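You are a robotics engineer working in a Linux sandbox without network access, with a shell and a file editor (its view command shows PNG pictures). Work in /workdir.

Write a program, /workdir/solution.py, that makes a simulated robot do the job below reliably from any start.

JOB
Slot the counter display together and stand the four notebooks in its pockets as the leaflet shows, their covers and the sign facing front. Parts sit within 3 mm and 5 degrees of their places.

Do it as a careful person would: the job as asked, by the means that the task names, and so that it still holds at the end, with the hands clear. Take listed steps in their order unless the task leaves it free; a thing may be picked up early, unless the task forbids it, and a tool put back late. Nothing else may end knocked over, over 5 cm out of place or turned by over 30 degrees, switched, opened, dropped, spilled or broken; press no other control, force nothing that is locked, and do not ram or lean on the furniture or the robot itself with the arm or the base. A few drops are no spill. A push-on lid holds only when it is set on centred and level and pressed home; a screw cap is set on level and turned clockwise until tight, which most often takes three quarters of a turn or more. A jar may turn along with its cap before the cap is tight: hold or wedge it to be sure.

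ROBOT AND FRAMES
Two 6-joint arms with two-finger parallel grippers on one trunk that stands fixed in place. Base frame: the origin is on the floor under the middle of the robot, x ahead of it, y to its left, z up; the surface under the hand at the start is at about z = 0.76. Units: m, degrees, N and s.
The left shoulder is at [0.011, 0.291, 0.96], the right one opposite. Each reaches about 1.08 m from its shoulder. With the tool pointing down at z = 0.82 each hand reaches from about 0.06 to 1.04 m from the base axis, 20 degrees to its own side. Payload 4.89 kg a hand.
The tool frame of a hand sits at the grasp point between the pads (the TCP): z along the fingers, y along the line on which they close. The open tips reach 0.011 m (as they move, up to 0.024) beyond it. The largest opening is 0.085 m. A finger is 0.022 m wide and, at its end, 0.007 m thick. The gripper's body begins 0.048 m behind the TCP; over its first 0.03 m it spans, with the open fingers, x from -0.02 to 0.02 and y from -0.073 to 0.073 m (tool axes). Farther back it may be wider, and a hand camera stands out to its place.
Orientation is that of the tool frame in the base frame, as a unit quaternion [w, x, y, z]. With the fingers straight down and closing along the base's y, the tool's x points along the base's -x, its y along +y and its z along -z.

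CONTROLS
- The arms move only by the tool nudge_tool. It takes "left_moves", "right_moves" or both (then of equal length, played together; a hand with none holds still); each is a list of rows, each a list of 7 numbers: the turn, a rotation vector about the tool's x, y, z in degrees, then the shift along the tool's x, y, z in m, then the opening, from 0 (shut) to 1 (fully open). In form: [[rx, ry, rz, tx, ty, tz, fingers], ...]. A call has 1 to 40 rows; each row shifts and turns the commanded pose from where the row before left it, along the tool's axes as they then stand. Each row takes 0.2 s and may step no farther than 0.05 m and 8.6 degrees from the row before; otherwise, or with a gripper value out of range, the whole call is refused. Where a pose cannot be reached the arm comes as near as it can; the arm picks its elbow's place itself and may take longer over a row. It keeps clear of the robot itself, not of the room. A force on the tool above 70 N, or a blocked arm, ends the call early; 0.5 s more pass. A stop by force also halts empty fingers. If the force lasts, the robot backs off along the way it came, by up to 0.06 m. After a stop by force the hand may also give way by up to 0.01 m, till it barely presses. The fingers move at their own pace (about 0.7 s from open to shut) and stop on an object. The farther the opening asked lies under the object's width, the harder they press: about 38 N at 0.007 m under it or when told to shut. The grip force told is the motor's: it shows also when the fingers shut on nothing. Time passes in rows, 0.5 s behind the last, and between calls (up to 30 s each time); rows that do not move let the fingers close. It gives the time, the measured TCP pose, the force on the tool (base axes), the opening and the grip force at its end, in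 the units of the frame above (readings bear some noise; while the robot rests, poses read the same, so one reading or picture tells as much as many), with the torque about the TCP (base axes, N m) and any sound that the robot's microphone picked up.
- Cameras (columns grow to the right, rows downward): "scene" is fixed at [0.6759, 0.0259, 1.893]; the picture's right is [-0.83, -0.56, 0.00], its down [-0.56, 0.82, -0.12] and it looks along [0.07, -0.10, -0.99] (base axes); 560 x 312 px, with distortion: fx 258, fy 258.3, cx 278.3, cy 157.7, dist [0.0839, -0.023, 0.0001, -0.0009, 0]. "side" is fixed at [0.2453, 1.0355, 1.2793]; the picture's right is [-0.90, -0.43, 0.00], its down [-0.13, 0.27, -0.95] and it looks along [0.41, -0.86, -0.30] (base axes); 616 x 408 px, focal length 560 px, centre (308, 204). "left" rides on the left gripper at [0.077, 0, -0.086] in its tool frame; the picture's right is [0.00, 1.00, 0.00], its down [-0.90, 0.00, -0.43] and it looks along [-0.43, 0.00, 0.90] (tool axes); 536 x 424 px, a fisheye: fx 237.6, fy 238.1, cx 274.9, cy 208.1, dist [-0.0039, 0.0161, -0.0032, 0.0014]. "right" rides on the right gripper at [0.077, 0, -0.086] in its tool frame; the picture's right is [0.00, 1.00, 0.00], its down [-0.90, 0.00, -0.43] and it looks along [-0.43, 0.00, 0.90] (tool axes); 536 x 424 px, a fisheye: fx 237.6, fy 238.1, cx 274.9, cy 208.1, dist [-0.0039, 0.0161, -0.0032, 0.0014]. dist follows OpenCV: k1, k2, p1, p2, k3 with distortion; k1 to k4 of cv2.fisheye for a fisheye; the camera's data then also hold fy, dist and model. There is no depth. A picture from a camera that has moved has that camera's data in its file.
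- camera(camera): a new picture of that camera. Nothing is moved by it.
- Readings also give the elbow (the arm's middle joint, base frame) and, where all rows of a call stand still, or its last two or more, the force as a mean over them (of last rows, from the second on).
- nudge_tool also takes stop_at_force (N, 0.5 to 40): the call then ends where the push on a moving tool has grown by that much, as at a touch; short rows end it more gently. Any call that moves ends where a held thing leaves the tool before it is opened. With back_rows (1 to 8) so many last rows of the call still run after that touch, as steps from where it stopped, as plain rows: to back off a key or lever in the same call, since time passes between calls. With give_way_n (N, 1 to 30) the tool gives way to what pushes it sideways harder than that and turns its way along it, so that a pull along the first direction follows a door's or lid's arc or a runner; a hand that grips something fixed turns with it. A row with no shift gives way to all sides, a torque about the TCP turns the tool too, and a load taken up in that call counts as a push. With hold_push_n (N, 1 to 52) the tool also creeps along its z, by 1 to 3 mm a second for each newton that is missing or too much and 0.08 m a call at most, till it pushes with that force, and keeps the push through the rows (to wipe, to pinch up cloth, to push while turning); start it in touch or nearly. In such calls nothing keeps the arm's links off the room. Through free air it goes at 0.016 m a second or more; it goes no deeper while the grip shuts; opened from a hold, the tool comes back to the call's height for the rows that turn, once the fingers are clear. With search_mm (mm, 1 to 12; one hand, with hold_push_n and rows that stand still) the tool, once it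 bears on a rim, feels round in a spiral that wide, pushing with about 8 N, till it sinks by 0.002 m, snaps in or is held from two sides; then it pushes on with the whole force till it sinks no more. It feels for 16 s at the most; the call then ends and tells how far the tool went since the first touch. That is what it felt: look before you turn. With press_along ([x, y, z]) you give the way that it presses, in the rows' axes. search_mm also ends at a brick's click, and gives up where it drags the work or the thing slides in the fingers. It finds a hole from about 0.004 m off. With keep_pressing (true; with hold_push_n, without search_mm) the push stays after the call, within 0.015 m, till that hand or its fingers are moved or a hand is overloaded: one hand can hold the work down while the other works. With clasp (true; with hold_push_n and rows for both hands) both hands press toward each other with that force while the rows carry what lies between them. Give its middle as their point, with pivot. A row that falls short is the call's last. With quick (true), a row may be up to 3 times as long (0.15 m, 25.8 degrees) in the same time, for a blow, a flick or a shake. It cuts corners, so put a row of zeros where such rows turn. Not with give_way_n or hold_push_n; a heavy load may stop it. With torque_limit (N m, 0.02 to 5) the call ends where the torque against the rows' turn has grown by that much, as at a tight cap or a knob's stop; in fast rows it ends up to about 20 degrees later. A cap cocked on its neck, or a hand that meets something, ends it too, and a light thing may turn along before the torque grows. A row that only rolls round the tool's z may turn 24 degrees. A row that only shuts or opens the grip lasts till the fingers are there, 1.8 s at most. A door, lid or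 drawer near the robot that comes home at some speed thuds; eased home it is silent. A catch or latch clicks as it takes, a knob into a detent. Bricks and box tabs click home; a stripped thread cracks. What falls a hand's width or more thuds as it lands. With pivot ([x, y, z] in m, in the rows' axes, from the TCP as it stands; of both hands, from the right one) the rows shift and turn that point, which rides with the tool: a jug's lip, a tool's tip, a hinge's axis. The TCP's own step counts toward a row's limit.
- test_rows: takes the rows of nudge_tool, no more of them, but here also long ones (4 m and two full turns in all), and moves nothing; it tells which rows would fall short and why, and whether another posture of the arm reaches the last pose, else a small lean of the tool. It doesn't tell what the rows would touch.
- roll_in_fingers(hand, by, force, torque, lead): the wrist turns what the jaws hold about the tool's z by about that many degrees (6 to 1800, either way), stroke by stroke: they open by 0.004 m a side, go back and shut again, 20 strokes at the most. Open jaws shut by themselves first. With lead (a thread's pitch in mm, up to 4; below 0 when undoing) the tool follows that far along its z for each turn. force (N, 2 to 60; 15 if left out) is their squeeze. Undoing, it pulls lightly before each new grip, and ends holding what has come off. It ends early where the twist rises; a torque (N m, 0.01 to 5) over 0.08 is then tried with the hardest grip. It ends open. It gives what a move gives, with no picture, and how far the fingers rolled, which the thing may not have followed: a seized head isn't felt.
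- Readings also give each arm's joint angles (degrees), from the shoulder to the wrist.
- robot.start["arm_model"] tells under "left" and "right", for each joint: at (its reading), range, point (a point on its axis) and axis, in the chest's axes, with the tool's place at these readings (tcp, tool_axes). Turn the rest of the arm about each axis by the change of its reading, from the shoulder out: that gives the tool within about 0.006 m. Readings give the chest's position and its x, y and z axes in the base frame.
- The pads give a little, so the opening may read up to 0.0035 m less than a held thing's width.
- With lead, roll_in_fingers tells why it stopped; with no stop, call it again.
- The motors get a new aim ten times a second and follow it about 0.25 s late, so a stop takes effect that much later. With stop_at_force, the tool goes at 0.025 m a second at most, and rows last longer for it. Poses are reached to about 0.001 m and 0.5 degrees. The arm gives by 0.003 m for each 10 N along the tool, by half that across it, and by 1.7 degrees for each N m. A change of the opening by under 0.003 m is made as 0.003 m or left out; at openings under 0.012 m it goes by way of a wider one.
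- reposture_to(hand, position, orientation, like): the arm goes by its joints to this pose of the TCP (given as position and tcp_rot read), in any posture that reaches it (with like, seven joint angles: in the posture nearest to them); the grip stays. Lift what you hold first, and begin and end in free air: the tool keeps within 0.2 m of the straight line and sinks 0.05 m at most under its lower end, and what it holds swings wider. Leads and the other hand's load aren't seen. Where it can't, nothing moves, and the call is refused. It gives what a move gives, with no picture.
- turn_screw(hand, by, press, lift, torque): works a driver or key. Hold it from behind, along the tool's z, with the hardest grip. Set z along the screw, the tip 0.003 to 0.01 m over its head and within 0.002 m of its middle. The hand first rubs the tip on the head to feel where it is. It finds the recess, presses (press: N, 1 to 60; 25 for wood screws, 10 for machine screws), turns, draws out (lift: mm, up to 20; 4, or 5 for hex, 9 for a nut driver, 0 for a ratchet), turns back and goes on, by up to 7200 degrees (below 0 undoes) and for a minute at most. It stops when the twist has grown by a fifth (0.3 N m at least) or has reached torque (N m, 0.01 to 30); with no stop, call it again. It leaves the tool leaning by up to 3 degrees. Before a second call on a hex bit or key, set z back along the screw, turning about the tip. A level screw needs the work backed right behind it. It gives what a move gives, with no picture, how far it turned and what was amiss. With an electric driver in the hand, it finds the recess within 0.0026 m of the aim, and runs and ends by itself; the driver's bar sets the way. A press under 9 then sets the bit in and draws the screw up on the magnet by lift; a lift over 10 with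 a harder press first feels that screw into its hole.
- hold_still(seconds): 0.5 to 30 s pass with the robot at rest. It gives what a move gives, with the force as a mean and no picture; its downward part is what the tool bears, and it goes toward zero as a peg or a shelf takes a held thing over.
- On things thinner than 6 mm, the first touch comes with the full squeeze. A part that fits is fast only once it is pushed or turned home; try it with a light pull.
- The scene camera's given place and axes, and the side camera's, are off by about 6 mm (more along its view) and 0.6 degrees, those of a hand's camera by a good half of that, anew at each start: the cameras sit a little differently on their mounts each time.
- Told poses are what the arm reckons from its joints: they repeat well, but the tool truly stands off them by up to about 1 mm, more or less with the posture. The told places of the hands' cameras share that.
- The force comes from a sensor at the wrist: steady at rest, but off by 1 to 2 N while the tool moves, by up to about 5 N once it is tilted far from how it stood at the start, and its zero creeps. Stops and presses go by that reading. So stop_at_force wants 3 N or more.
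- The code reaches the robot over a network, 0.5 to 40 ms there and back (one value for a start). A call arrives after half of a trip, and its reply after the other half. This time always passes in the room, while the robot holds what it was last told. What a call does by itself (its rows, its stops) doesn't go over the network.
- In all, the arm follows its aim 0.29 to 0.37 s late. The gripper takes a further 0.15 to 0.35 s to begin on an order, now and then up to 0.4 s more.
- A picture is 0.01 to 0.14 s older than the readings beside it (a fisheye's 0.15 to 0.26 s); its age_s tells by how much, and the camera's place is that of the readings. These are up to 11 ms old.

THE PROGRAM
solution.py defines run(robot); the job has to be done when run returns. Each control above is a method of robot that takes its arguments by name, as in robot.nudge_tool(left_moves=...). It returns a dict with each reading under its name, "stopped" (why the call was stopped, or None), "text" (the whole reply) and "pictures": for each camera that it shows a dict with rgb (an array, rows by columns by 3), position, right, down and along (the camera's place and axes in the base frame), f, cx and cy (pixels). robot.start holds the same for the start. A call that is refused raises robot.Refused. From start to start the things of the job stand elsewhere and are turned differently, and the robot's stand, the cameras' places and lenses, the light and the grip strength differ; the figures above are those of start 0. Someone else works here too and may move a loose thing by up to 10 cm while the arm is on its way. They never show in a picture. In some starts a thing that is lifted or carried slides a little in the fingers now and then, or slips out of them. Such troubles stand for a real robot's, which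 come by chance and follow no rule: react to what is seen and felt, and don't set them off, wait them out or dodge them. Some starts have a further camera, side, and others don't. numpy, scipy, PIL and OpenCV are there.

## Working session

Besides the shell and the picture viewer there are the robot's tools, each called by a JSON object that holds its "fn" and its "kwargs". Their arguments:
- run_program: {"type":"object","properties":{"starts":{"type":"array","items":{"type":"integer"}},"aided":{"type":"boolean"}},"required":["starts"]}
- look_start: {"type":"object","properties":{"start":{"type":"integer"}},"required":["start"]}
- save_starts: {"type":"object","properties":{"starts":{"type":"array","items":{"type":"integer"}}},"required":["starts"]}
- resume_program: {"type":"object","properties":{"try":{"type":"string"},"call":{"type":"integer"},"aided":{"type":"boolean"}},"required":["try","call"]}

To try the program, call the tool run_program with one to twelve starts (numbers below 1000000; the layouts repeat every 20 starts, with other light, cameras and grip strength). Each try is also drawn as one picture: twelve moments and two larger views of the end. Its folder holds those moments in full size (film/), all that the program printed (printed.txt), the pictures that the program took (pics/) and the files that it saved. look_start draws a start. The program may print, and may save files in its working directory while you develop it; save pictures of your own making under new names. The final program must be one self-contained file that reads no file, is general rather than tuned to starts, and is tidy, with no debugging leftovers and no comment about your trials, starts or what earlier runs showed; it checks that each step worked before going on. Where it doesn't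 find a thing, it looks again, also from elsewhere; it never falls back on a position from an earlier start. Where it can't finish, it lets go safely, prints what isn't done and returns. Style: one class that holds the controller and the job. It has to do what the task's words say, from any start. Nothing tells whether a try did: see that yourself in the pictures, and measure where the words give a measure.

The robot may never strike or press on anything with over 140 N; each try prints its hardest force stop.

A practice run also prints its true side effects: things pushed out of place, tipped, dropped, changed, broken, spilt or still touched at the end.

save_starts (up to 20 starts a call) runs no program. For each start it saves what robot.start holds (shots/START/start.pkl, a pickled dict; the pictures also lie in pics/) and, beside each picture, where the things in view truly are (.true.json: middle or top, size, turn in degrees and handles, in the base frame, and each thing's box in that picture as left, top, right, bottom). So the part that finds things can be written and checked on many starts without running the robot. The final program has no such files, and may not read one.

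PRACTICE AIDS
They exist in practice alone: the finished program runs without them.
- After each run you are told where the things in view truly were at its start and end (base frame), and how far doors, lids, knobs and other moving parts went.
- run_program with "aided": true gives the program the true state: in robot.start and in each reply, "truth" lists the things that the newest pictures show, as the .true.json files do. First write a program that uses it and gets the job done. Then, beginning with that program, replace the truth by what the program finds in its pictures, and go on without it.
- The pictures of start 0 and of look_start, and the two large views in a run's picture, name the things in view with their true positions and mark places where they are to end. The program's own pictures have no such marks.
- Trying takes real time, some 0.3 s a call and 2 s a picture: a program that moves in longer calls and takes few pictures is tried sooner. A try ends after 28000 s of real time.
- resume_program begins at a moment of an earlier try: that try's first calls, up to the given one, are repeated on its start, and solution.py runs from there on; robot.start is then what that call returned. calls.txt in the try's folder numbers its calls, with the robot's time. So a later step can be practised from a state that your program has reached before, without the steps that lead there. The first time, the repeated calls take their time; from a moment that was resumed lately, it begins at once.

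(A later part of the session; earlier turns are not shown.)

```bash
cd /workdir && ls && python3 build.py && wc -l solution.py && cat src/e_job.py
```

```text
bench.py
build.py
cal0.py
devlib.py
dl.py
e1.py
e10.py
e11.py
e2.py
e3.py
e4.py
e5.py
e6.py
e7.py
e8.py
e9.py
ed.py
faces.png
fit0.py
kin0.py
lg.sh
lib0.py
mount9.pkl
pics
recheck.py
rect0.py
replay.py
runs
shots
show.py
solution.py
src
src_013
src_015
src_017
src_020
src_026
src_028
src_031
src_036
src_043
src_046
src_056
src_057
src_059
src_060
src_064
start0
t_c3.py
t_cal.py
t_cand.py
t_cand2.py
t_col.py
t_col2.py
t_cream.py
t_dbg1.py
t_face2.py
t_faces.py
t_find.py
t_flip.py
t_h2.py
t_h3.py
t_h4.py
t_h5.py
t_h6.py
t_hall.py
t_hall2.py
t_hold.py
t_hunt.py
t_hunt2.py
t_ik.py
t_leaf.py
t_leaf2.py
t_mc.py
t_mem.py
t_mend.py
t_nb.py
t_nbs.py
t_np.py
t_p2.py
t_p3.py
t_p4.py
t_plan.py
t_pr.py
t_press.py
t_push.py
t_ref.py
t_resc.py
t_seat.py
t_show.py
t_show2.py
t_sight.py
t_slide.py
t_stats.py
t_tipmap.py
t_tipwhy.py
t_top.py
t_tp.py
t_tr.py
t_v.py
t_warm.py
t_way.py
t_zoom.py
track.py
v
vis0.py
x1.py
x2.py
x20.py
x21.py
x22.py
x23.py
x24.py
x25.py
x26.py
x27.py
x27a.py
x3.py
x30.py
x31.py
x4.py
x40.py
x41.py
x42.py
x43.py
x44.py
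x50.py
x60.py
zoom.py
2814 lines
2814 solution.py

    def plan_detour(self, part):
        """A move within the part's rack that makes the part easier to take, if one is worth it."""
        best = Record(cost=self.plan_grasp(part, part.home).cost - DETOUR_COST, mover=None)
        if best.cost < 0 or part.on is self.base:
            return best
        neighbours = family(part.on, self.bodies)[1:]
        free = [seat for seat in part.on.seats if all(other.seat is not seat for other in neighbours)]
        for mover in neighbours if free else ():
            cost = self.plan_grasp(mover, free[0]).cost
            before = mover.seat, mover.pose
            mover.seat, mover.pose = free[0], part.on.pose @ free[0].pose
            cost += self.plan_grasp(part, part.home).cost
            mover.seat, mover.pose = before
            if cost < best.cost:
                best = Record(cost=cost, mover=mover, seat=free[0])
        return best

    # ------------------------------------------------------------ taking a part

    def post_watch(self, hand, seat):
        """Bring the other hand to where it sees the held part's face as the part enters the seat.

        A tall part is watched from further off and more squarely."""
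        hold, goal, watcher = self.held[hand], seat.on.pose @ seat.pose, OTHER[hand]
        tools = self.sweep(hold.part, goal, inverse(hold.pose), seat.hover)[[0, 3, 6]]
        others = np.concatenate([self.robot_balls(hand, tool) for tool in tools])
        extra = max(0.0, 1.5 * hold.part.shape.high[2] - 0.23)

        def cost(tools, outward, distances):
            return (2 * np.abs(outward[:, 2] - 0.55 + 2 * extra) + 4 * np.abs(distances - 0.23 - extra)
                    + 3 * np.maximum(0, 0.7 - np.abs(outward @ goal[:3, 1])) + 0.3 * turned(tools, DOWN))

        target = goal[:3, 3] + UP * (seat.mouth + 0.01 + extra)
        tools = list(islice(self.viewpoints(watcher, target, cost, others), 60))
        costs = [vagueness(self.imagine(watcher, tool), hold.part, self.bodies) * (1 + rank / 120)
                 for rank, tool in enumerate(tools)]
        self.go_to_first(watcher, (tools[index] for index in np.argsort(costs)))

    def approach(self, part, seat):
        """Bring a hand before the part, following the part if it has been moved; give the plan."""
        for _ in range(5):
            plan = self.plan_grasp(part, seat)
            if not plan.hand:
                raise RuntimeError(f"no hand can take the {part.name}")
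            hand, planned = plan.hand, part.pose
            tool = planned @ plan.grasp
            self.park(OTHER[hand])
            view = self.look_at(hand, tool[:3, 3] - 0.03 * UP, tool, 0.28)
            if not self.locate([view], part.on):
                self.seek(hand, part.on)
            if apart(planned, part.pose)[0] > 0.012:
                continue
            planned, above = part.pose, self.aim[hand]
            self.come_before(part, plan)
            if self.locate([self.look(hand)], part.on) and apart(planned, part.pose)[0] < 5 * MM:
                return plan
            self.travel(hand, above, stop_at_force=12)
        raise RuntimeError(f"the {part.name} is not where the hand can take it")

    def come_before(self, part, plan):
        self.set_fingers(plan.hand, plan.kind.opening)
        self.travel(plan.hand, part.pose @ self.stand_off(part, plan.grasp), stop_at_force=12)

    def seek(self, hand, body):
        """Look for the base or a rack from higher up and from other sides."""
        for yaw, lean in ((0, 0), (-40 * SIDE[hand], -20), (30 * SIDE[hand], -30)):
            view = self.look_at(hand, body.pose[:3, 3], turn("z", yaw) @ turn("y", lean) @ DOWN, 0.34)
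            if self.locate([view], body):
                return
        raise RuntimeError(f"the {body.name} is not to be found")

    def grip(self, part, plan):
        """Slide the open fingers onto the part before them and shut them."""
        hand, kind = plan.hand, plan.kind
        stand_off, tool = part.pose @ self.stand_off(part, plan.grasp), part.pose @ plan.grasp
        self.line(hand, stand_off, 0.006)
        part.on, unloaded = None, self.force(hand)
        stopped = self.line(hand, tool, 0.005, stop_at_force=6)
        arrived = apart(self.tool(hand), tool)[0] < 7 * MM
        if arrived:
            if kind.sink and not stopped:
                self.line(hand, tool @ shift(z=kind.sink), MM, stop_at_force=3)
            self.set_fingers(hand, max(0.0, kind.width - 0.012))
        if not (arrived and self.bears_on(hand, kind.width)):
            self.set_fingers(hand, kind.opening)
            self.line(hand, stand_off, 0.01)
            raise RuntimeError(f"the fingers missed the {part.name}")
        grasp = inverse(part.pose) @ self.tool(hand) if kind.sink or stopped else plan.grasp
        self.held[hand] = Record(part=part, grasp=grasp, pose=inverse(grasp), width=kind.width,
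                                 final=plan.final, unloaded=unloaded)

    def lift(self, hand, rise, **options):
        self.line(hand, shift(z=rise) @ self.aim[hand], 0.004, **options)
        self.check_hold(hand)

    def pick(self, part, seat):
        """Take a part from its seat and lift it clear."""
        plan = self.approach(part, seat)
        self.grip(part, plan)
        self.lift(plan.hand, part.seat.hover)

    # ------------------------------------------------------------ setting a part

    def fit_hold(self, views, hand, holder, stages):
        """Fit the held part to the views of its own and of the watching hand; tell whether they show it.

        The part can only have slid in its own plane; across it the fit takes up the cameras' errors."""
        hold, watching = self.held[hand], views[1]
        part = hold.part
        start = self.tool(hand) @ inverse(hold.grasp) @ to_pose(to_step(hold.grasp @ hold.pose) * IN_PLANE)
        pivot, results = frame(inverse(hold.pose)[:3, 3]), []
        for searches in stages:
            part.pose = start
            for steps in searches:
                search(views, part, self.bodies, steps, pivot, coarse=True)
            free = self.freedoms(holder) + [(part, spread((5, 0.5, 5), (0.3, 4, 0.3)), part.pose),
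                                            (watching, spread(1.5, 0.3), np.eye(4))]
            refine(views, family(holder, self.bodies) + [part], self.bodies, free, (4, 3, 2, 1.5, 1.5))
            colours, edges = agreement([watching], [part], self.bodies, STILL)[:, 0]
            if part.support > 0.52 - 0.02 * len(self.poor_views) and edges > 0.33:
                results.append((part.support + colours + edges - 0.02 * len(searches), part.pose))
            if results and searches:
                break
        if results:
            hold.pose = inverse(self.tool(hand)) @ max(results, key=lambda result: result[0])[1]
        part.pose = self.tool(hand) @ hold.pose
        return bool(results)

    def measure_hold(self, hand, seat):
        """Measure, with both cameras, how the held part stands to what it is to be set in."""
        part, holder = self.held[hand].part, seat.on
        views = self.look(hand), self.look(OTHER[hand])
        self.check_hold(hand)
        if self.match(views, family(holder, self.bodies)) < FAIR_MATCH and not self.locate(views, holder):
            self.seek(OTHER[hand], holder)
            raise RuntimeError(f"the {holder.name} is not where it was")
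        if not self.fit_hold(views, hand, holder, SLIDES):
            self.poor_views.append(views[1])
            raise RuntimeError(f"the {part.name} does not show in the fingers")

    def check_grasp(self, hand, seat):
        """A part that has turned in the fingers may have to be taken anew."""
        hold = self.held[hand]
        if apart(hold.grasp, inverse(hold.pose))[1] > 6:
            way = self.sweep(hold.part, seat.on.pose @ seat.pose, inverse(hold.pose), seat.hover)
            if self.strain(hand, way, hold.part, round(hold.width + LEAST_ROOM, 3)) == np.inf:
                hold.final = False
                raise RuntimeError(f"the {hold.part.name} has turned in the fingers")

    def offset(self, part, seat, height=0.0):
        """How far the ends of the part's foot are from their places: along, across and in height."""
        foot = np.outer((-1, 1), (part.shape.high[0], 0, 0))
        goal = seat.on.pose @ seat.pose @ shift(z=height)
        return np.abs(carry(inverse(goal) @ part.pose, foot) - foot).max(0)

    def height(self, part, seat):
        return (inverse(seat.on.pose @ seat.pose) @ part.pose)[2, 3]

    def over(self, hand, seat, height, aside=(0, 0)):
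        """The tool pose that has the held part at a height over its seat."""
        return seat.on.pose @ seat.pose @ shift(*aside, height) @ inverse(self.held[hand].pose)

    def align(self, hand, seat):
        """Bring the held part just over the mouth of its seat."""
        part, height = self.held[hand].part, seat.mouth + 3 * MM
        for _ in range(6):
            self.measure_hold(hand, seat)
            self.check_grasp(hand, seat)
            off = self.offset(part, seat, height)
            if np.all(off < (1.5 * MM, 1.0 * MM, 2.5 * MM)):
                return
            if np.hypot(*off[:2]) > 8 * MM:
                self.travel(hand, self.over(hand, seat, seat.hover))
            else:
                self.line(hand, self.over(hand, seat, height), 0.005, stop_at_force=6)
        if np.any(off > 3 * MM):
            raise RuntimeError(f"the {part.name} does not come over its place")

    def lower(self, hand, seat, level, force):
        """Let the held part down to a level in its seat, or till it bears that force."""
        part, start = self.held[hand].part, self.aim[hand]
        height = self.height(part, seat)
        levels = [height]
        while levels[-1] > level or len(levels) < 2:
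            careful = levels[-1] > seat.mouth - 4 * MM or levels[-1] < 3 * MM
            levels.append(levels[-1] - (1 if careful else 2.5) * MM)
        self.send({hand: [shift(z=step - height) @ start for step in levels[1:]]}, stop_at_force=force)
        self.check_hold(hand)

    def enter(self, hand, seat):
        """Bring the held part's foot into the mouth of its seat, feeling for it if need be."""
        part, self.held[hand].unloaded = self.held[hand].part, self.force(hand)
        self.lower(hand, seat, seat.mouth - 8 * MM, 4)
        if seat.narrow and self.height(part, seat) > seat.mouth - 2.5 * MM:
            down = [float(value) for value in -self.aim[hand][2, :3]]
            self.send({hand: [self.aim[hand]] * 2}, hold_push_n=10, search_mm=2.5, press_along=down)
            self.check_hold(hand)
        return self.height(part, seat) < seat.mouth - 2.5 * MM

    def spare_push(self, hand):
        """How much harder a hand may push its part down without letting it slide in the fingers."""
        borne = (self.force(hand) - self.held[hand].unloaded)[2]
        return float(np.clip(0.65 * self.reading[hand + "_grasp_force"] - borne, 3, 13))

    def sway_down(self, hand, seat):
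        """Sway the held panel lengthwise as its slots come onto the cheeks, to catch one that leans."""
        part = self.held[hand].part
        rise = (CHEEK_SLOTS[part.name][1] + 1.5) * MM - self.height(part, seat)
        start, along = shift(z=rise) @ self.aim[hand], part.pose[:3, 0]
        if rise < 5 * MM and not self.line(hand, start, 0.0025, 0, stop_at_force=self.spare_push(hand)):
            way = [frame(MM * (2.2 * np.sin(row * np.pi / 4) * along - 0.2 * row * UP)) @ start
                   for row in range(1, 25)]
            self.send({hand: way}, stop_at_force=self.spare_push(hand))

    def set_right(self, hand, seat):
        """Bring the held part, which is part way in its seat, back into line; tell whether it was out of it."""
        part = self.held[hand].part
        height = self.height(part, seat)
        distance, angle = apart(seat.on.pose @ seat.pose @ shift(z=height), part.pose)
        askew = distance > 1.8 * MM or angle > 2
        if askew:
            self.line(hand, self.over(hand, seat, height + MM), MM, stop_at_force=13)
        return askew

    def push_in(self, hand, seat):
        """Push the held part into a snug seat; tell whether it would stand there by itself.

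        A part that gives way in the fingers is set right and pushed again."""
        hold = self.held[hand]
        for _ in range(3):
            if hold.part.name in ("low panel", "medium panel"):
                self.sway_down(hand, seat)
            deeper = (hold.grasp - inverse(hold.pose))[2, 3]
            self.lower(hand, seat, max(-2 * MM, deeper - 4 * MM), self.spare_push(hand))
            views = self.look(hand), self.look(OTHER[hand])
            if not (self.fit_hold(views, hand, seat.on, PUSHED_BACK) and self.set_right(hand, seat)):
                break
        return self.height(hold.part, seat) < seat.mouth - 8 * MM

    def get_past(self, hand, seat):
        """Step round the top of a wall that the held part has landed on."""
        part = self.held[hand].part
        landed = self.height(part, seat)
        for aside in np.array([(2.5, 0), (-2.5, 0), (0, 1.5), (0, -1.5)]) * MM:
            self.line(hand, self.over(hand, seat, landed + 7 * MM, aside), 0.003, stop_at_force=6)
            self.lower(hand, seat, landed - 11 * MM, 4)
            if self.height(part, seat) < landed - 8 * MM:
                return True
        return False

    def let_down(self, hand, seat):
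        """Let the held part down onto the floor of a loose seat, in its middle."""
        part = self.held[hand].part
        for _ in range(3):
            self.lower(hand, seat, -8 * MM, 4)
            height = self.height(part, seat)
            if height < 6 * MM:
                if not seat.narrow and self.offset(part, seat)[:2].max() > 1.3 * MM:
                    self.line(hand, self.over(hand, seat, height + 0.3 * MM), MM, stop_at_force=4)
< truncated lines 393-706 >
...   """Shifts over the table to places with more room and in better reach of both hands, the best
        first; each with the first straight stretch of a free way there."""
        steps = np.r_[[(0, 0, 0)], lattice(around(0.4, 0.01), around(0.4, 0.01), [0]) + (MM, 0, 0)]
        balls, room = placed(part.pose, plate_balls(part.shape, 0)), []
        for some in np.array_split(steps, 8):
            moved = balls + np.insert(some, 3, 0, 1)[:, None]
            room += list(np.min([body_clearance(moved, body, 0.1) for body in self.besides(part)]
                                + [table_room(self.base, moved[..., :3]) + 0.02], 0))
        free = np.r_[True, room[1:] > np.clip(room[0], 0, 4 * MM) - 1.5 * MM]
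        steps, room, places = steps[free], np.array(room)[free], KDTree(steps[free])
        lengths, previous = dijkstra(places.sparse_distance_matrix(places, 0.015), indices=0,
                                     return_predecessors=True)
        reach = cdist(steps + (part.pose @ part.middle)[:3, 3], [arm.points[0] for arm in self.arms.values()])
        merits = room - 0.4 * np.maximum(0.8, reach.max(1)) - 0.05 * lengths
        merits -= merits[0]
        while np.isfinite(merits.max()):
            goal = corner = merits.argmax()
            while places.query(np.linspace(0, steps[corner], 80))[0].max() > 7.1 * MM:
                corner = previous[corner]
            yield Record(whole=steps[goal], first=steps[corner], merit=merits[goal])
            merits[np.linalg.norm(steps - steps[goal], axis=1) < 0.03] = -np.inf

    def can_take(self, part, seat, step):
        """Whether a lying part could be taken up after a shift."""
        before, part.pose = part.pose, frame(step) @ part.pose
        found = self.choose_grasp(part, part.edges, [(part.pose, LIFT)]).hand or self.plan_tipping(part, seat)
        part.pose = before
        return bool(found)

    def finger_spots(self, part, heading):
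        """Where finger tips can move a part along: on its highest spots, pressing, or behind its rim.

        Gives the spot, how far to press there, and a cost."""
        skin, centre = carry(part.pose, part.shape.skin[:, 0]), (part.pose @ part.middle)[:3, 3]
        top = skin[skin[:, 2] > skin[:, 2].max() - 1.5 * MM]
        for aside in lattice(around(0.03, 0.03), around(0.03, 0.03), [0]):
            spot = top[np.linalg.norm(top - centre - aside, axis=1).argmin()]
            yield spot, 4 * MM, 8 * np.linalg.norm(spot - centre)
        normals = part.shape.skin[:, 1] @ part.pose[:3, :3].T
        behind = (skin + 0.018 * unit(normals * (1, 1, 0)) - 8 * MM * UP)[normals @ heading < -0.75]
        behind[:, 2] = np.maximum(behind[:, 2], self.table)
        behind = behind[body_clearance(np.insert(behind + 4 * MM * UP, 3, 0.013, 1)[:, None], part) > 0]
        for spot in behind[::1 + len(behind) // 12]:
            yield spot, -MM, 0.5 + 15 * abs((spot - centre) @ np.cross(UP, heading))

    def plan_drag(self, part, step, spots):
        """A hand and a tool pose whose shut fingers can move a part by a step from one of the spots; or None."""
        tools = [turn("y", -lean) @ turn("x", tilt) @ turn("z", yaw) @ DOWN @ shift(z=-finger_tip(0))
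                 for lean, tilt, yaw in lattice((0, 15, 30), (0, -20, 20), around(90, 45))]
        tools = [shift(z=-carry(tool, TIP_CORNERS)[:, 2].min()) @ tool for tool in tools]
        best = Record(cost=np.inf)
        for spot, press, cost in spots:
            line = np.linspace(spot, spot + step, 8)
            tips = np.insert(line + 9 * MM * UP, 3, 9 * MM, 1)
            if min(body_clearance(tips, body) for body in self.besides(part)) < 4 * MM:
                continue
            for tool, hand in product(tools, HANDS):
                total = cost + np.arccos(-tool[2, 2])
                if total < best.cost:
                    total += self.strain(hand, np.array([frame(point) @ tool for point in line]), part)
                if total < best.cost:
                    best = Record(cost=total, hand=hand, start=frame(spot) @ tool, step=step, press=press)
        return best if best.cost < np.inf else None

    def plan_slide(self, part, seat):
        """A drag toward where a lying part can be taken up, else to where it has more room; or None."""
        escapes = list(islice(self.escapes(part), 24)) if abs(part.pose[2, 1]) > 0.25 else []
        steps = chain((escape.first for escape in escapes if self.can_take(part, seat, escape.whole)),
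                      (escape.first for escape in escapes if escape.merit > 5 * MM))
        plans = (self.plan_drag(part, step, self.finger_spots(part, unit(step))) for step in steps)
        return next(filter(None, plans), None)

    def drag(self, plan):
        """Move a part with the finger tips; they leave it slowly, so as not to flick it."""
        hand, shares = plan.hand, np.clip(np.linspace(-0.1, 1.1, 36), 0, 1)
        self.park(OTHER[hand])
        self.touch_down(hand, plan.start, 0.0)
        way = [frame(share * plan.step - plan.press * UP) @ self.aim[hand] for share in shares]
        self.send({hand: way}, stop_at_force=25 if plan.press > 0 else 6)
        for rise, step in ((plan.press + 2 * MM, 0.25 * MM), (0.04, 0.005)):
            self.line(hand, shift(z=rise) @ self.aim[hand], step)

    def rests_in(self, part, seat):
        """Whether a part is in its place in a seat or, in a snug one, only needs pressing home."""
        distance, angle = apart(seat.on.pose @ seat.pose @ part.middle, part.pose @ part.middle)
        if seat is part.home and not seat.corners:
            return distance < 2.8 * MM and angle < 4.5
        limits = (2.5 * MM, 4 * MM, seat.mouth - 8 * MM) if seat.corners else (2.5 * MM, 3 * MM, 3 * MM)
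        return np.all(self.offset(part, seat) < limits) and angle < 4

    def draw_out(self, hand, seat):
        """Lift a part that was taken up; one that brings more than its weight along from a seat is fast in it."""
        hold, start = self.held[hand], self.aim[hand]
        near = [place for place in (seat, hold.part.seat) if self.offset(hold.part, place)[:2].max() < 0.02]
        self.lift(hand, 0.02, stop_at_force=8)
        if near and (hold.unloaded - self.force(hand))[2] > HEAVIEST_PART:
            self.line(hand, start, 0.002, stop_at_force=8)
            self.set_right(hand, near[0])
            self.release(hand, near[0])
        else:
            self.lift(hand, LIFT - 0.02, stop_at_force=8)

    def retrieve(self, part, seat):
        """Find a stray part and take it up, unless it rests in the seat or where it came from."""
        for _ in range(5):
            self.trace(part)
            for place in (seat, part.seat):
                if self.rests_in(part, place):
                    part.on, part.seat = place.on, place
                    return
            plan = self.plan_grasp(part, seat)
            if not plan.hand:
                plan = self.choose_grasp(part, part.edges, [(part.pose, LIFT)])
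            if plan.hand:
                self.park(OTHER[plan.hand])
                self.take(part, plan)
            elif plan := self.plan_tipping(part, seat):
                self.tip_up(part, plan)
            elif plan := self.plan_slide(part, seat):
                self.drag(plan)
                part.pose = frame(plan.step) @ part.pose
                continue
            else:
                break
            return self.draw_out(plan.hand, seat)
        raise NoWay(f"the {part.name} cannot be taken up")

    def meeting(self, part, hold, giver, grasp):
        """A pose of a held part in free air at which the other hand reaches a grasp; or None."""
        taker, angles = OTHER[giver], lattice(around(150, 30), around(90, 22.5), around(90, 22.5))
        tools = to_pose(np.c_[0 * angles, Rotation.from_euler("ZYX", angles, degrees=True).as_rotvec()]) @ DOWN
        poses = tools @ inverse(grasp)
        poses[:, :3, 3] += carry(self.base.pose, (-0.2, 0, 0.24)) - (poses @ part.middle)[:, :3, 3]
        costs = 0
        for hand, held in ((giver, inverse(hold.pose)), (taker, grasp)):
            joints, ease = solve_joints(self.arms[hand], poses @ held)
            costs = costs + np.where(ease > 20, np.maximum(0, 45 - ease) / 25 + 0.03 * joints[:, 5] ** 2, np.inf)
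            costs += (poses @ held)[:, 2, 2] + np.maximum(0, SIDE[hand] * (poses @ held)[:, 1, 2])
        for index in np.argsort(costs)[:min(12, np.isfinite(costs).sum())]:
            giving, taking = (self.sweep(part, poses[index], held, 0)[[0, 2, 3]]
                              for held in (inverse(hold.pose), grasp))
            ways = {giver: giving[[0, 0, 0, 1, 2]], taker: taking[[2, 1, 0, 0, 0]]}
            gaps = {giver: round(min(FULL_GAP, hold.width + LEAST_ROOM), 3), taker: part.faces.opening}
            if self.arms_apart(ways, gaps, part) > 4 * MM:
                return poses[index]
        return None

    def plan_hand_over(self, giver, seat):
        """A grasp for the other hand that serves in the seat; else one that leaves the part's top free."""
        hold, place = self.held[giver], seat.on.pose @ seat.pose
        part = hold.part
        beside = placed(inverse(hold.pose), gripper_balls(round(min(FULL_GAP, hold.width + LEAST_ROOM), 3)))

        def fits(_, grasp):
            return self.meeting(part, hold, giver, grasp) is not None

        for final, pose in ((True, place), (False, shift(-0.2, 0, 0.35) @ place @ turn("y", 180))):
            plan = self.choose_grasp(part, part.faces, [(pose, seat.hover)], [OTHER[giver]], beside, fits)
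            if plan.hand:
                plan.final, plan.meeting = final, self.meeting(part, hold, giver, plan.grasp)
                return plan
        raise NoWay(f"the {part.name} cannot be passed on")

    def hand_over(self, giver, seat):
        """Pass the held part to the other hand."""
        hold, plan = self.held[giver], self.plan_hand_over(giver, seat)
        part, tool = hold.part, plan.meeting @ plan.grasp
        self.park(plan.hand)
        self.travel(giver, plan.meeting @ inverse(hold.pose))

        def cost(tools, outward, distances):
            return turned(tools, tool) + 4 * np.abs(distances - 0.25) - 3 * np.abs(outward @ part.pose[:3, 1])

        middle, part.play = (part.pose @ part.middle)[:3, 3], FREE_PLAY
        self.go_to_first(plan.hand, self.viewpoints(plan.hand, middle, cost, self.robot_balls(giver)))
        views = [self.look(plan.hand), self.look(giver)]
        if not self.sight(views, part):
            self.poor_views.append(views[0])
            raise RuntimeError(f"the {part.name} does not show in the fingers")
        hold.pose = inverse(self.tool(giver)) @ part.pose
        self.take(part, plan)
        self.let_go(giver)
        self.park(giver)

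    # ------------------------------------------------------------ the job

    def move(self, part, seat):
        """Take a part to a seat, from where the last attempt left it, and check that it stands there."""
        if not part.on and not self.holding():
            self.retrieve(part, seat)
        if part.on and part.seat is not seat:
            self.pick(part, seat)
        for _ in range(3):
            if self.holding() and not self.held[self.holding()].final:
                self.hand_over(self.holding(), seat)
        hand = self.holding() or "right"
        if self.held[hand]:
            self.insert(hand, seat)
            self.release(hand, seat)
            if not seat.corners and self.seated([self.look(hand), self.look(OTHER[hand])], part):
                return
        self.park(OTHER[hand])
        sits = not seat.corners or self.press_home(part, hand)
        if sits and len(seat.corners) < 2:
            sits = not self.stand_up(hand, [part])
        if not sits:
            part.on = None
            raise RuntimeError(f"the {part.name} does not sit right")

    def persist(self, step, *arguments):
        """Carry out a step, with further attempts if it fails."""
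        self.poor_views = []
        for attempts_left in range(ATTEMPTS)[::-1]:
            try:
                return step(*arguments)
            except self.troubles as trouble:
                if not attempts_left:
                    raise
                print(f"{trouble}; trying again")

    def prepare(self):
        """Find all things; till the leaflet is found, the room close behind the base is kept clear."""
        overviews = self.survey()
        self.leaflet.pose = self.base.pose @ shift(0.12)
        self.bodies.append(self.leaflet)
        left, right = (self.persist(self.calibrate, hand) for hand in HANDS)
        for rack in self.racks:
            self.locate(overviews, rack)
        self.find(overviews + left[1:3] + right[1:3], self.leaflet, carry(self.base.pose, (0.2, 0, 0)))
        self.locate(left + right, self.leaflet)

    def press_again(self, panel):
        panel.done = self.press_home(panel)
        if not panel.done:
            self.seek("right", self.base)
            raise RuntimeError(f"the {panel.name} does not sit right")

    def settle(self):
        """Press the panels home once more, since each that goes in may lift the others, and see
        that the notebooks still stand upright in their pockets."""
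        for panel in self.panels[::-1]:
            self.persist(self.press_again, panel)
        for notebook in self.persist(self.stand_up, "right", self.notebooks):
            notebook.done = False

    def build(self):
        self.prepare()
        for part in self.parts:
            if part.done:
                continue
            detour = self.plan_detour(part)
            if detour.mover:
                self.persist(self.move, detour.mover, detour.seat)
            self.persist(self.move, part, part.home)
            part.done = True
        self.settle()

    def put_down(self, hand):
        """Set the held part back where it came from, else on whatever is under it."""
        part = self.held[hand].part
        try:
            self.insert(hand, part.seat)
        except self.troubles:
            self.line(hand, shift(z=self.table - part.pose[2, 3]) @ self.aim[hand], 0.003, stop_at_force=4)
        if self.held[hand]:
            self.release(hand, part.seat)

    def withdraw(self):
        for hand in sorted(HANDS, key=lambda hand: not self.held[hand]):
            try:
                if self.held[hand]:
                    self.put_down(hand)
                self.park(hand)
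            except self.troubles as trouble:
                print(trouble)

    def work(self):
        try:
            self.build()
        except self.troubles as trouble:
            print(f"Giving up: {trouble}.")
        self.withdraw()
        undone = [part.name for part in self.parts if not part.done]
        print("Not in place: " + ", ".join(undone) if undone else "The display is complete.")


def run(robot):
    DisplayBuilder(robot).work()
```

```bash
cd /workdir && sed -n 252,570p src/e_job.py
```

```text
    def let_down(self, hand, seat):
        """Let the held part down onto the floor of a loose seat, in its middle."""
        part = self.held[hand].part
        for _ in range(3):
            self.lower(hand, seat, -8 * MM, 4)
            height = self.height(part, seat)
            if height < 6 * MM:
                if not seat.narrow and self.offset(part, seat)[:2].max() > 1.3 * MM:
                    self.line(hand, self.over(hand, seat, height + 0.3 * MM), MM, stop_at_force=4)
                return True
            if seat.narrow or not self.get_past(hand, seat):
                break
        return False

    def raise_to(self, hand, seat, height):
        """Lift the held part straight up over its seat; tell whether something holds it back."""
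        rise = max(0.0, height - self.height(self.held[hand].part, seat))
        return self.line(hand, shift(z=rise) @ self.aim[hand], 0.003, stop_at_force=4)

    def insert(self, hand, seat):
        """Bring the held part into a seat; where that fails, lift it clear again."""
        part, sink = self.held[hand].part, self.push_in if seat.corners else self.let_down
        self.travel(hand, self.over(hand, seat, seat.hover))
        self.post_watch(hand, seat)
        try:
            for _ in range(3):
                self.align(hand, seat)
                if self.enter(hand, seat) and sink(hand, seat):
                    return
                if self.raise_to(hand, seat, seat.mouth + 6 * MM) and seat.corners:
                    return
            raise RuntimeError(f"the {part.name} does not go into the {seat.on.name}")
        except self.troubles:
            if self.held[hand]:
                self.raise_to(hand, seat, seat.hover)
            raise

    def let_go(self, hand):
        hold = self.held[hand]
        self.held[hand] = None
        self.set_fingers(hand, min(FULL_GAP, hold.width + LEAST_ROOM))
        away = self.aim[hand] @ hold.pose @ self.stand_off(hold.part, inverse(hold.pose))
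        if all(self.line(hand, away @ shift(z=-0.01), 0.005, 3, stop_at_force=force) for force in (4, 4, 8)):
            raise RuntimeError(f"the fingers do not come off the {hold.part.name}")

    def release(self, hand, seat):
        part = self.held[hand].part
        part.on, part.seat = seat.on, seat
        self.let_go(hand)

    def shut_empty(self, hand):
        """Shut the fingers to push with them; from anything still between them they draw back first."""
        for _ in range(3):
            self.set_fingers(hand, 0.0)
            if self.gap(hand) < 2 * MM:
                return
            self.set_fingers(hand, min(FULL_GAP, self.gap(hand) + LEAST_ROOM))
            self.line(hand, self.aim[hand] @ shift(z=-0.025), 0.005, stop_at_force=6)
        raise RuntimeError(f"the {hand} fingers do not shut")

    def pressing_way(self, hand, part, corner, rise):
        """Free tool poses that bring the shut finger tips before, over and onto a part's corner.

        The hand leans only in the part's plane, so that it does not push the part over;
        an upright hand bears on the top edge beside the corner."""
        place = part.seat.on.pose @ part.seat.pose @ corner.place
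        upright = frame(axes=inverse(part.seat.pose)[:3, :3])
        options = lattice((0, 12, 20, 28, 34, 40), (0, -3, -5), around(90, 30))
        tools = np.array([place @ shift(y=across * MM) @ turn("y", lean * corner.outward)
                          @ shift(x=(0.04 * lean if lean else -20) * corner.outward * MM) @ upright
                          @ turn("z", -yaw * SIDE[hand]) @ DOWN @ shift(z=-finger_tip(0))
                          for lean, across, yaw in options])
        ways = np.array([shift(z=rise) @ tools @ shift(z=-0.03), shift(z=rise) @ tools, tools])
        joints, ease = solve_joints(self.arms[hand], np.concatenate(ways))
        room = self.clearances(hand, joints, 0.0, self.robot_balls(OTHER[hand]), part).min(1)
        room = np.where(ease > 15, room, 0).reshape(3, -1).min(0)
        if room.max() < 3 * MM:
            raise NoWay(f"the {hand} hand cannot press on the {part.name}")
        costs = np.abs(options - (12, 0, 10)) @ (1, 1, 0.1) + 8 * np.maximum(0, 7 - room / MM)
        return ways[:, np.where(room < 3 * MM, np.inf, costs).argmin()]

    def press(self, tools, push):
        """Aim off the tool poses by a push; give how far over its pose each hand comes to bear."""
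        goals = {hand: frame(push) @ tool for hand, tool in tools.items()}
        if not self.lines(goals, 0.003, stop_at_force=40):
            self.aim.update(goals)
        return np.array([(inverse(tools[hand]) @ self.tool(hand))[2, 3] / tools[hand][2, 2]
                         for hand in HANDS if hand in tools])

    def bear_down(self, tools):
        """Press ever harder till the hands are at their poses; tell whether they bear about there.

        Leaning cheeks wedge a panel with one end high; a push toward that end sets them upright."""
        aside = 0.0
        for depth in (0.009, 0.012, 0.015, 0.019):
            heights = self.press(tools, aside * self.base.pose[:3, 1] - depth * UP)
            if heights.max() < MM:
                break
            aside = np.clip(aside + heights[0] - heights[-1], -3 * MM, 3 * MM)
        return heights.min() > -5 * MM and heights.mean() < 2.5 * MM

    def press_home(self, part, first="left"):
        """Press a part straight down, a panel at both ends at once; tell whether it stands on the base."""
        rise, before, over, tools = max(0.0, self.height(part, part.seat)) + 0.018, {}, {}, {}
        corners = dict(zip(HANDS if len(part.seat.corners) == 2 else [first], part.seat.corners))
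        for hand in sorted(corners, key=lambda hand: hand != first):
            before[hand], over[hand], tools[hand] = self.pressing_way(hand, part, corners[hand], rise)
            self.shut_empty(hand)
            self.travel(hand, before[hand], stop_at_force=12)
        home = not self.lines(over, 0.005, stop_at_force=5) and self.bear_down(tools)
        self.lines(over, 0.005, 0)
        self.lines(before, 0.01)
        part.pose = part.seat.on.pose @ part.seat.pose
        return home

    def seated(self, views, part):
        """Whether the views show the part in its seat; where they show it at all, it is fitted to them."""
        seat, holder = part.seat, part.seat.on
        part.pose = holder.pose @ seat.pose
        search(views, part, self.bodies, leans(7), shift(z=0.01))
        free = [entry for entry in self.freedoms(holder) if entry[0] is not part]
        free.append((part, spread((2, 2, 1), (3, 1, 2)), seat.pose))
        free += [(view, spread(1.5, 0.3), np.eye(4)) for view in views[1:]]
        self.fit(views, holder, free, (4, 3, 2, 1.5))
        if part.support > 0.5:
            return self.rests_in(part, seat)
        part.pose = holder.pose @ seat.pose
        return False

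    def unseated(self, hand, parts):
        """Those of the parts of one holder that none of several views shows in their seats."""
        holder, views = parts[0].seat.on, []
        self.park(OTHER[hand])
        for yaw in (-35, 10, -65):
            target = np.mean([(holder.pose @ part.seat.pose @ part.middle)[:3, 3] for part in parts], 0)
            wish = turn("z", yaw * SIDE[hand]) @ turn("y", -25) @ DOWN
            views.append(self.look_at(hand, target + 0.02 * UP, wish, max(0.28, 1.5 * parts[0].shape.high[2])))
            if self.locate(views[-1:], holder):
                parts = [part for part in parts if not self.seated(views[-1:], part)]
            if not parts:
                break
            self.poor_views.append(views[-1])
        return [part for part in parts if not self.seated(views, part)]

    def straighten(self, part):
        """Draw the top of a part that leans in a wide seat back over its foot; tell whether that was done."""
        top, front = carry(part.pose, (0, 0, part.shape.high[2])), -part.pose[:3, 1] * (1, 1, 0)
        step = front * (front @ (part.pose[:3, 3] - top))
        if part.seat.narrow or np.linalg.norm(step) < 4 * MM or self.offset(part, part.seat).max() > 4 * MM:
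            return False
        plan = self.plan_drag(part, step, [(top + aside * MM * front, 2 * MM, aside / 10) for aside in range(0, 13, 2)])
        if plan:
            self.drag(plan)
            part.pose = part.seat.on.pose @ part.seat.pose
        return bool(plan)

    def stand_up(self, hand, parts):
        """Set upright those of the parts that lean in their seats; give those that are not in place then."""
        for tries_left in (2, 1, 0):
            astray = self.unseated(hand, parts)
            if not (tries_left and [part for part in parts if self.straighten(part)]):
                return astray

    # ------------------------------------------------------------ taking up a fallen part

    def look_round(self, spot, part, sides):
        """Pictures from several sides of a spot where a part may be; what stands near it is measured anew."""
        views, target = [], spot + UP * max(0.05, part.middle[2, 3])
        for hand, yaw, lean in sides:
            self.park(OTHER[hand])
            views.append(self.look_at(hand, target, turn("z", yaw) @ turn("y", lean) @ DOWN, 0.34))
        for holder in [self.base] + self.racks:
            if np.linalg.norm(holder.pose[:3, 3] - spot) < 0.3:
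                self.locate(views, holder)
        return views

    def trace(self, part):
        """Find a part that has left the fingers: first near where it was last, then further off."""
        self.bodies = self.besides(part)
        while (fall := self.least_room(part)) > 2 * MM:
            part.pose = shift(z=-fall) @ part.pose
        for hand in HANDS:
            if self.aim[hand][2, 3] < self.table + 0.26:
                self.line(hand, shift(z=0.08) @ self.aim[hand], 0.008, stop_at_force=8)
        spots = self.spot_under(part) + [(0, 0, 0), (0, 0, 0), (-0.15, 0, 0), (0.05, -0.2, 0), (0.05, 0.2, 0)]
        for spot, sides in zip(spots, (STEEP_LOOKS, LOW_LOOKS, STEEP_LOOKS, STEEP_LOOKS, STEEP_LOOKS)):
            found, lead = self.hunt(self.look_round(spot, part, sides), part, spot)
            if np.linalg.norm(lead - spot) > 0.1:
                found, _ = self.hunt(self.look_round(lead, part, sides), part, lead)
            if found:
                return
        raise NoWay(f"the {part.name} is lost")

    def take(self, part, plan):
        """Grip a part that is in no seat, after a close look at it."""
        self.come_before(part, plan)
        near = [hand for hand in HANDS if apart(self.aim[hand], PARKED[hand])[0] > 0.01]
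        views = [self.look(hand) for hand in near]
        if not self.sight(views, part) and self.match(views, [part]) < POOR_MATCH:
            raise RuntimeError(f"the {part.name} is not before the fingers")
        self.grip(part, plan)

    def arms_apart(self, ways, gaps, part):
        """The least distance between the arms, and from each to all but the part, on their ways."""
        room, balls = np.inf, {}
        for hand, tools in ways.items():
            joints, ease = solve_joints(self.arms[hand], tools)
            if ease.min() < 12:
                return -1.0
            balls[hand] = np.concatenate([placed(tools, gripper_balls(gaps[hand])),
                                          forward(self.arms[hand], joints)[1]], 1)
            room = min([room] + [body_clearance(balls[hand], body).min() for body in self.besides(part)])
        return min([room] + [ball_clearance(left, right) / 2 for left, right in zip(*balls.values())])

    def strain(self, hand, way, part, gap=0.0):
        """How awkward it is for a hand to go through tool poses at a part; inf if it cannot."""
        joints, ease = solve_joints(self.arms[hand], way)
        room = self.clearances(hand, joints, gap, NOWHERE, part)[:, :-2].min() if ease.min() > 15 else 0
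        if room < 4 * MM:
            return np.inf
        return max(0, 35 - ease.min()) / 25 + 0.03 * np.max(joints[:, 5] ** 2) + 30 * max(0, 0.02 - room)

    def tippings(self, part):
        """The ways in which a lying part is free to swing up about an edge that rests on the table.

        Each has the hinge (x across the part), the last pose, the path and the outward directions of the
        far edge, and the heights of a finger tip that goes down with the near edge to keep it on the table."""
        half, centre = (part.shape.high - part.shape.low) / 2, part.pose @ part.middle
        for spin in (0, 90, 180, 270):
            length, breadth = half[[0, 2]] if spin % 180 == 0 else half[[2, 0]]
            foot = centre @ turn("y", spin) @ turn("x", -90 * np.sign(centre[2, 1])) @ shift(-length, 0, -half[1])
            ends = carry(foot, [(0, breadth, 0), (0, -breadth, 0)])
            if np.abs(ends[:, 2] - self.table).max() > 4 * MM or table_room(self.base, ends) < 0:
                continue
            hinge = shift(*foot[:2, 3], self.table) @ turn("z", np.arctan2(foot[1, 0], foot[0, 0]) / DEG)
            angles = np.linspace(np.arcsin(foot[2, 0]), TIPPED * DEG, ARC_STEPS)
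            rising = np.array([hinge @ shift(part.thickness * np.sin(angle)) @ turn("y", -angle / DEG)
                               for angle in angles])
            poses = rising @ inverse(foot) @ part.pose
            balls = placed(poses[4::4], plate_balls(part.shape, MM))
            if min(body_clearance(balls, body).min() for body in self.besides(part)) > 0:
                path = [frame(point, hinge[:3, :3]) for point in (rising @ shift(2 * length, 0, 2 * MM))[:, :3, 3]]
                yield Record(hinge=hinge, shape=part.shape, pose=poses[-1], cost=2 * abs(length - 0.07),
                             path=np.array(path), outward=rising[:, :3, 0],
                             heights=np.maximum(0, part.thickness * np.cos(angles) - 3.5 * MM))

    def plan_tipping(self, part, seat):
        """How one hand can stop an edge of a lying part while the other raises it by the opposite one."""
        plans, palm = [], gripper_balls(0.0)[gripper_balls(0.0)[:, 2] < -0.01]
        for tipping in self.tippings(part):
            stops, pushes = [], []
            places = np.array([tipping.hinge @ shift(z=height) for height in tipping.heights])
            for lean, tilt, yaw in lattice((12, 16, 20), around(40, 20), around(180, 45)[1:]):
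                stop, push = (tip_poses(lean, tilt, yaw, toward) for toward in (1, -1))
                if stop is not None and body_clearance(placed(places[-1] @ stop[-1], palm), tipping) > 2 * MM:
                    stops.append((lean / 20 + abs(tilt) / 12 + (yaw % 180 > 0), places @ stop))
                if push is not None:
                    pushes.append((lean / 100 + abs(tilt) / 10 + 0.4 * np.sin(yaw * DEG) ** 4, tipping.path @ push))
            for hand in HANDS:
                stopping = [(cost + self.strain(hand, way[::16], part), way) for cost, way in stops]
                pushing = [(cost + self.strain(OTHER[hand], way[::8], part), way) for cost, way in pushes]
                plans += [Record(cost=tipping.cost + first + second, hand=hand, stop=stop, push=push, tipping=tipping)
                          for (first, stop), (second, push) in product(stopping, pushing) if first + second < np.inf]
        tried = []
        for plan in sorted(plans, key=lambda plan: plan.cost):
            hand, pusher, tipped = plan.hand, OTHER[plan.hand], plan.tipping.pose
            if sum(plan.tipping is other.tipping and hand == other.hand for other in tried) > 1:
                continue
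            if self.arms_apart({hand: plan.stop[::4], pusher: plan.push[::4]},
                               dict.fromkeys(HANDS, 0.0), part) < 5 * MM:
                continue
            tried.append(plan)

            def fits(_, grasp):
                ways = {hand: self.sweep(part, tipped, grasp, 0)[:4], pusher: plan.push[[-1] * 4]}
                return self.arms_apart(ways, {hand: part.faces.opening, pusher: 0.0}, part) > 4 * MM

            beside = placed(inverse(tipped), self.robot_balls(pusher, plan.push[-1], 0.0))
            plan.grip = self.plan_grasp(part, seat, tipped, hands=[hand], beside=beside, fits=fits)
            if plan.grip.hand:
                return plan
        return None

    def touch_down(self, hand, tool, clear):
        """Lower the shut fingers to a pose, or till they just clear the table where it is that near."""
        self.shut_empty(hand)
        self.travel(hand, shift(z=0.025) @ tool, stop_at_force=12)
        if self.line(hand, shift(z=7 * MM) @ tool, 0.004, 0, stop_at_force=4):
            raise RuntimeError(f"the {hand} hand touches something too early")
        touched = self.line(hand, shift(z=-5 * MM) @ tool, MM, stop_at_force=3)
        self.line(hand, shift(z=clear) @ self.aim[hand] if touched else tool)

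    def tip_up(self, part, plan):
        """Raise a lying part onto an edge with both hands, and grip it with the one that stopped it."""
        hand, pusher, along = plan.hand, OTHER[plan.hand], plan.tipping.hinge[:3, 0]
        self.park(pusher)
        self.touch_down(hand, frame(-4 * MM * along) @ plan.stop[0], plan.tipping.heights[0])
        self.touch_down(pusher, frame(4 * MM * along) @ plan.push[0], MM)
        if not self.line(pusher, frame(-0.022 * along) @ self.aim[pusher], MM, stop_at_force=4):
            raise RuntimeError(f"the fingers pass the edge of the {part.name}")
        slid, set_off = (frame((self.tool(one) - way[0])[:3, 3])
                         for one, way in ((pusher, plan.push), (hand, plan.stop)))
        depth, rest, outward = 6 * MM, self.force(pusher), plan.tipping.outward
        for first, last in ((0, 0), (0, 12), (12, 22), (22, 32)):
            steps = np.minimum(np.arange(first + 2, last + 5, 2), last)
            paths = {pusher: [frame(-depth * outward[step]) @ slid @ plan.push[step] for step in steps],
                     hand: list(set_off @ plan.stop[steps])}
            if self.send(paths):
                raise RuntimeError(f"the {part.name} does not swing up")
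            self.aim.update({one: path[-1] for one, path in paths.items()})
            push = (self.force(pusher) - rest) @ outward[last]
            depth = max(4.5 * MM, depth + 0.3 * (9 - push) * MM)
        part.pose, part.play = shift(*slid[:2, 3]) @ plan.tipping.pose, FREE_PLAY
        if abs(plan.tipping.hinge[:3, 1] @ self.aim[hand][:3, 1]) > 0.98:
            self.set_fingers(hand, part.faces.opening)
        back = frame(2 * MM * UP - 0.012 * along) @ self.aim[hand]
        self.send({hand: [between(self.aim[hand], back, 0.5), back, back, shift(z=0.015) @ back]})
        self.take(part, plan.grip)
        self.line(pusher, shift(z=0.03) @ self.aim[pusher], 0.005)
```

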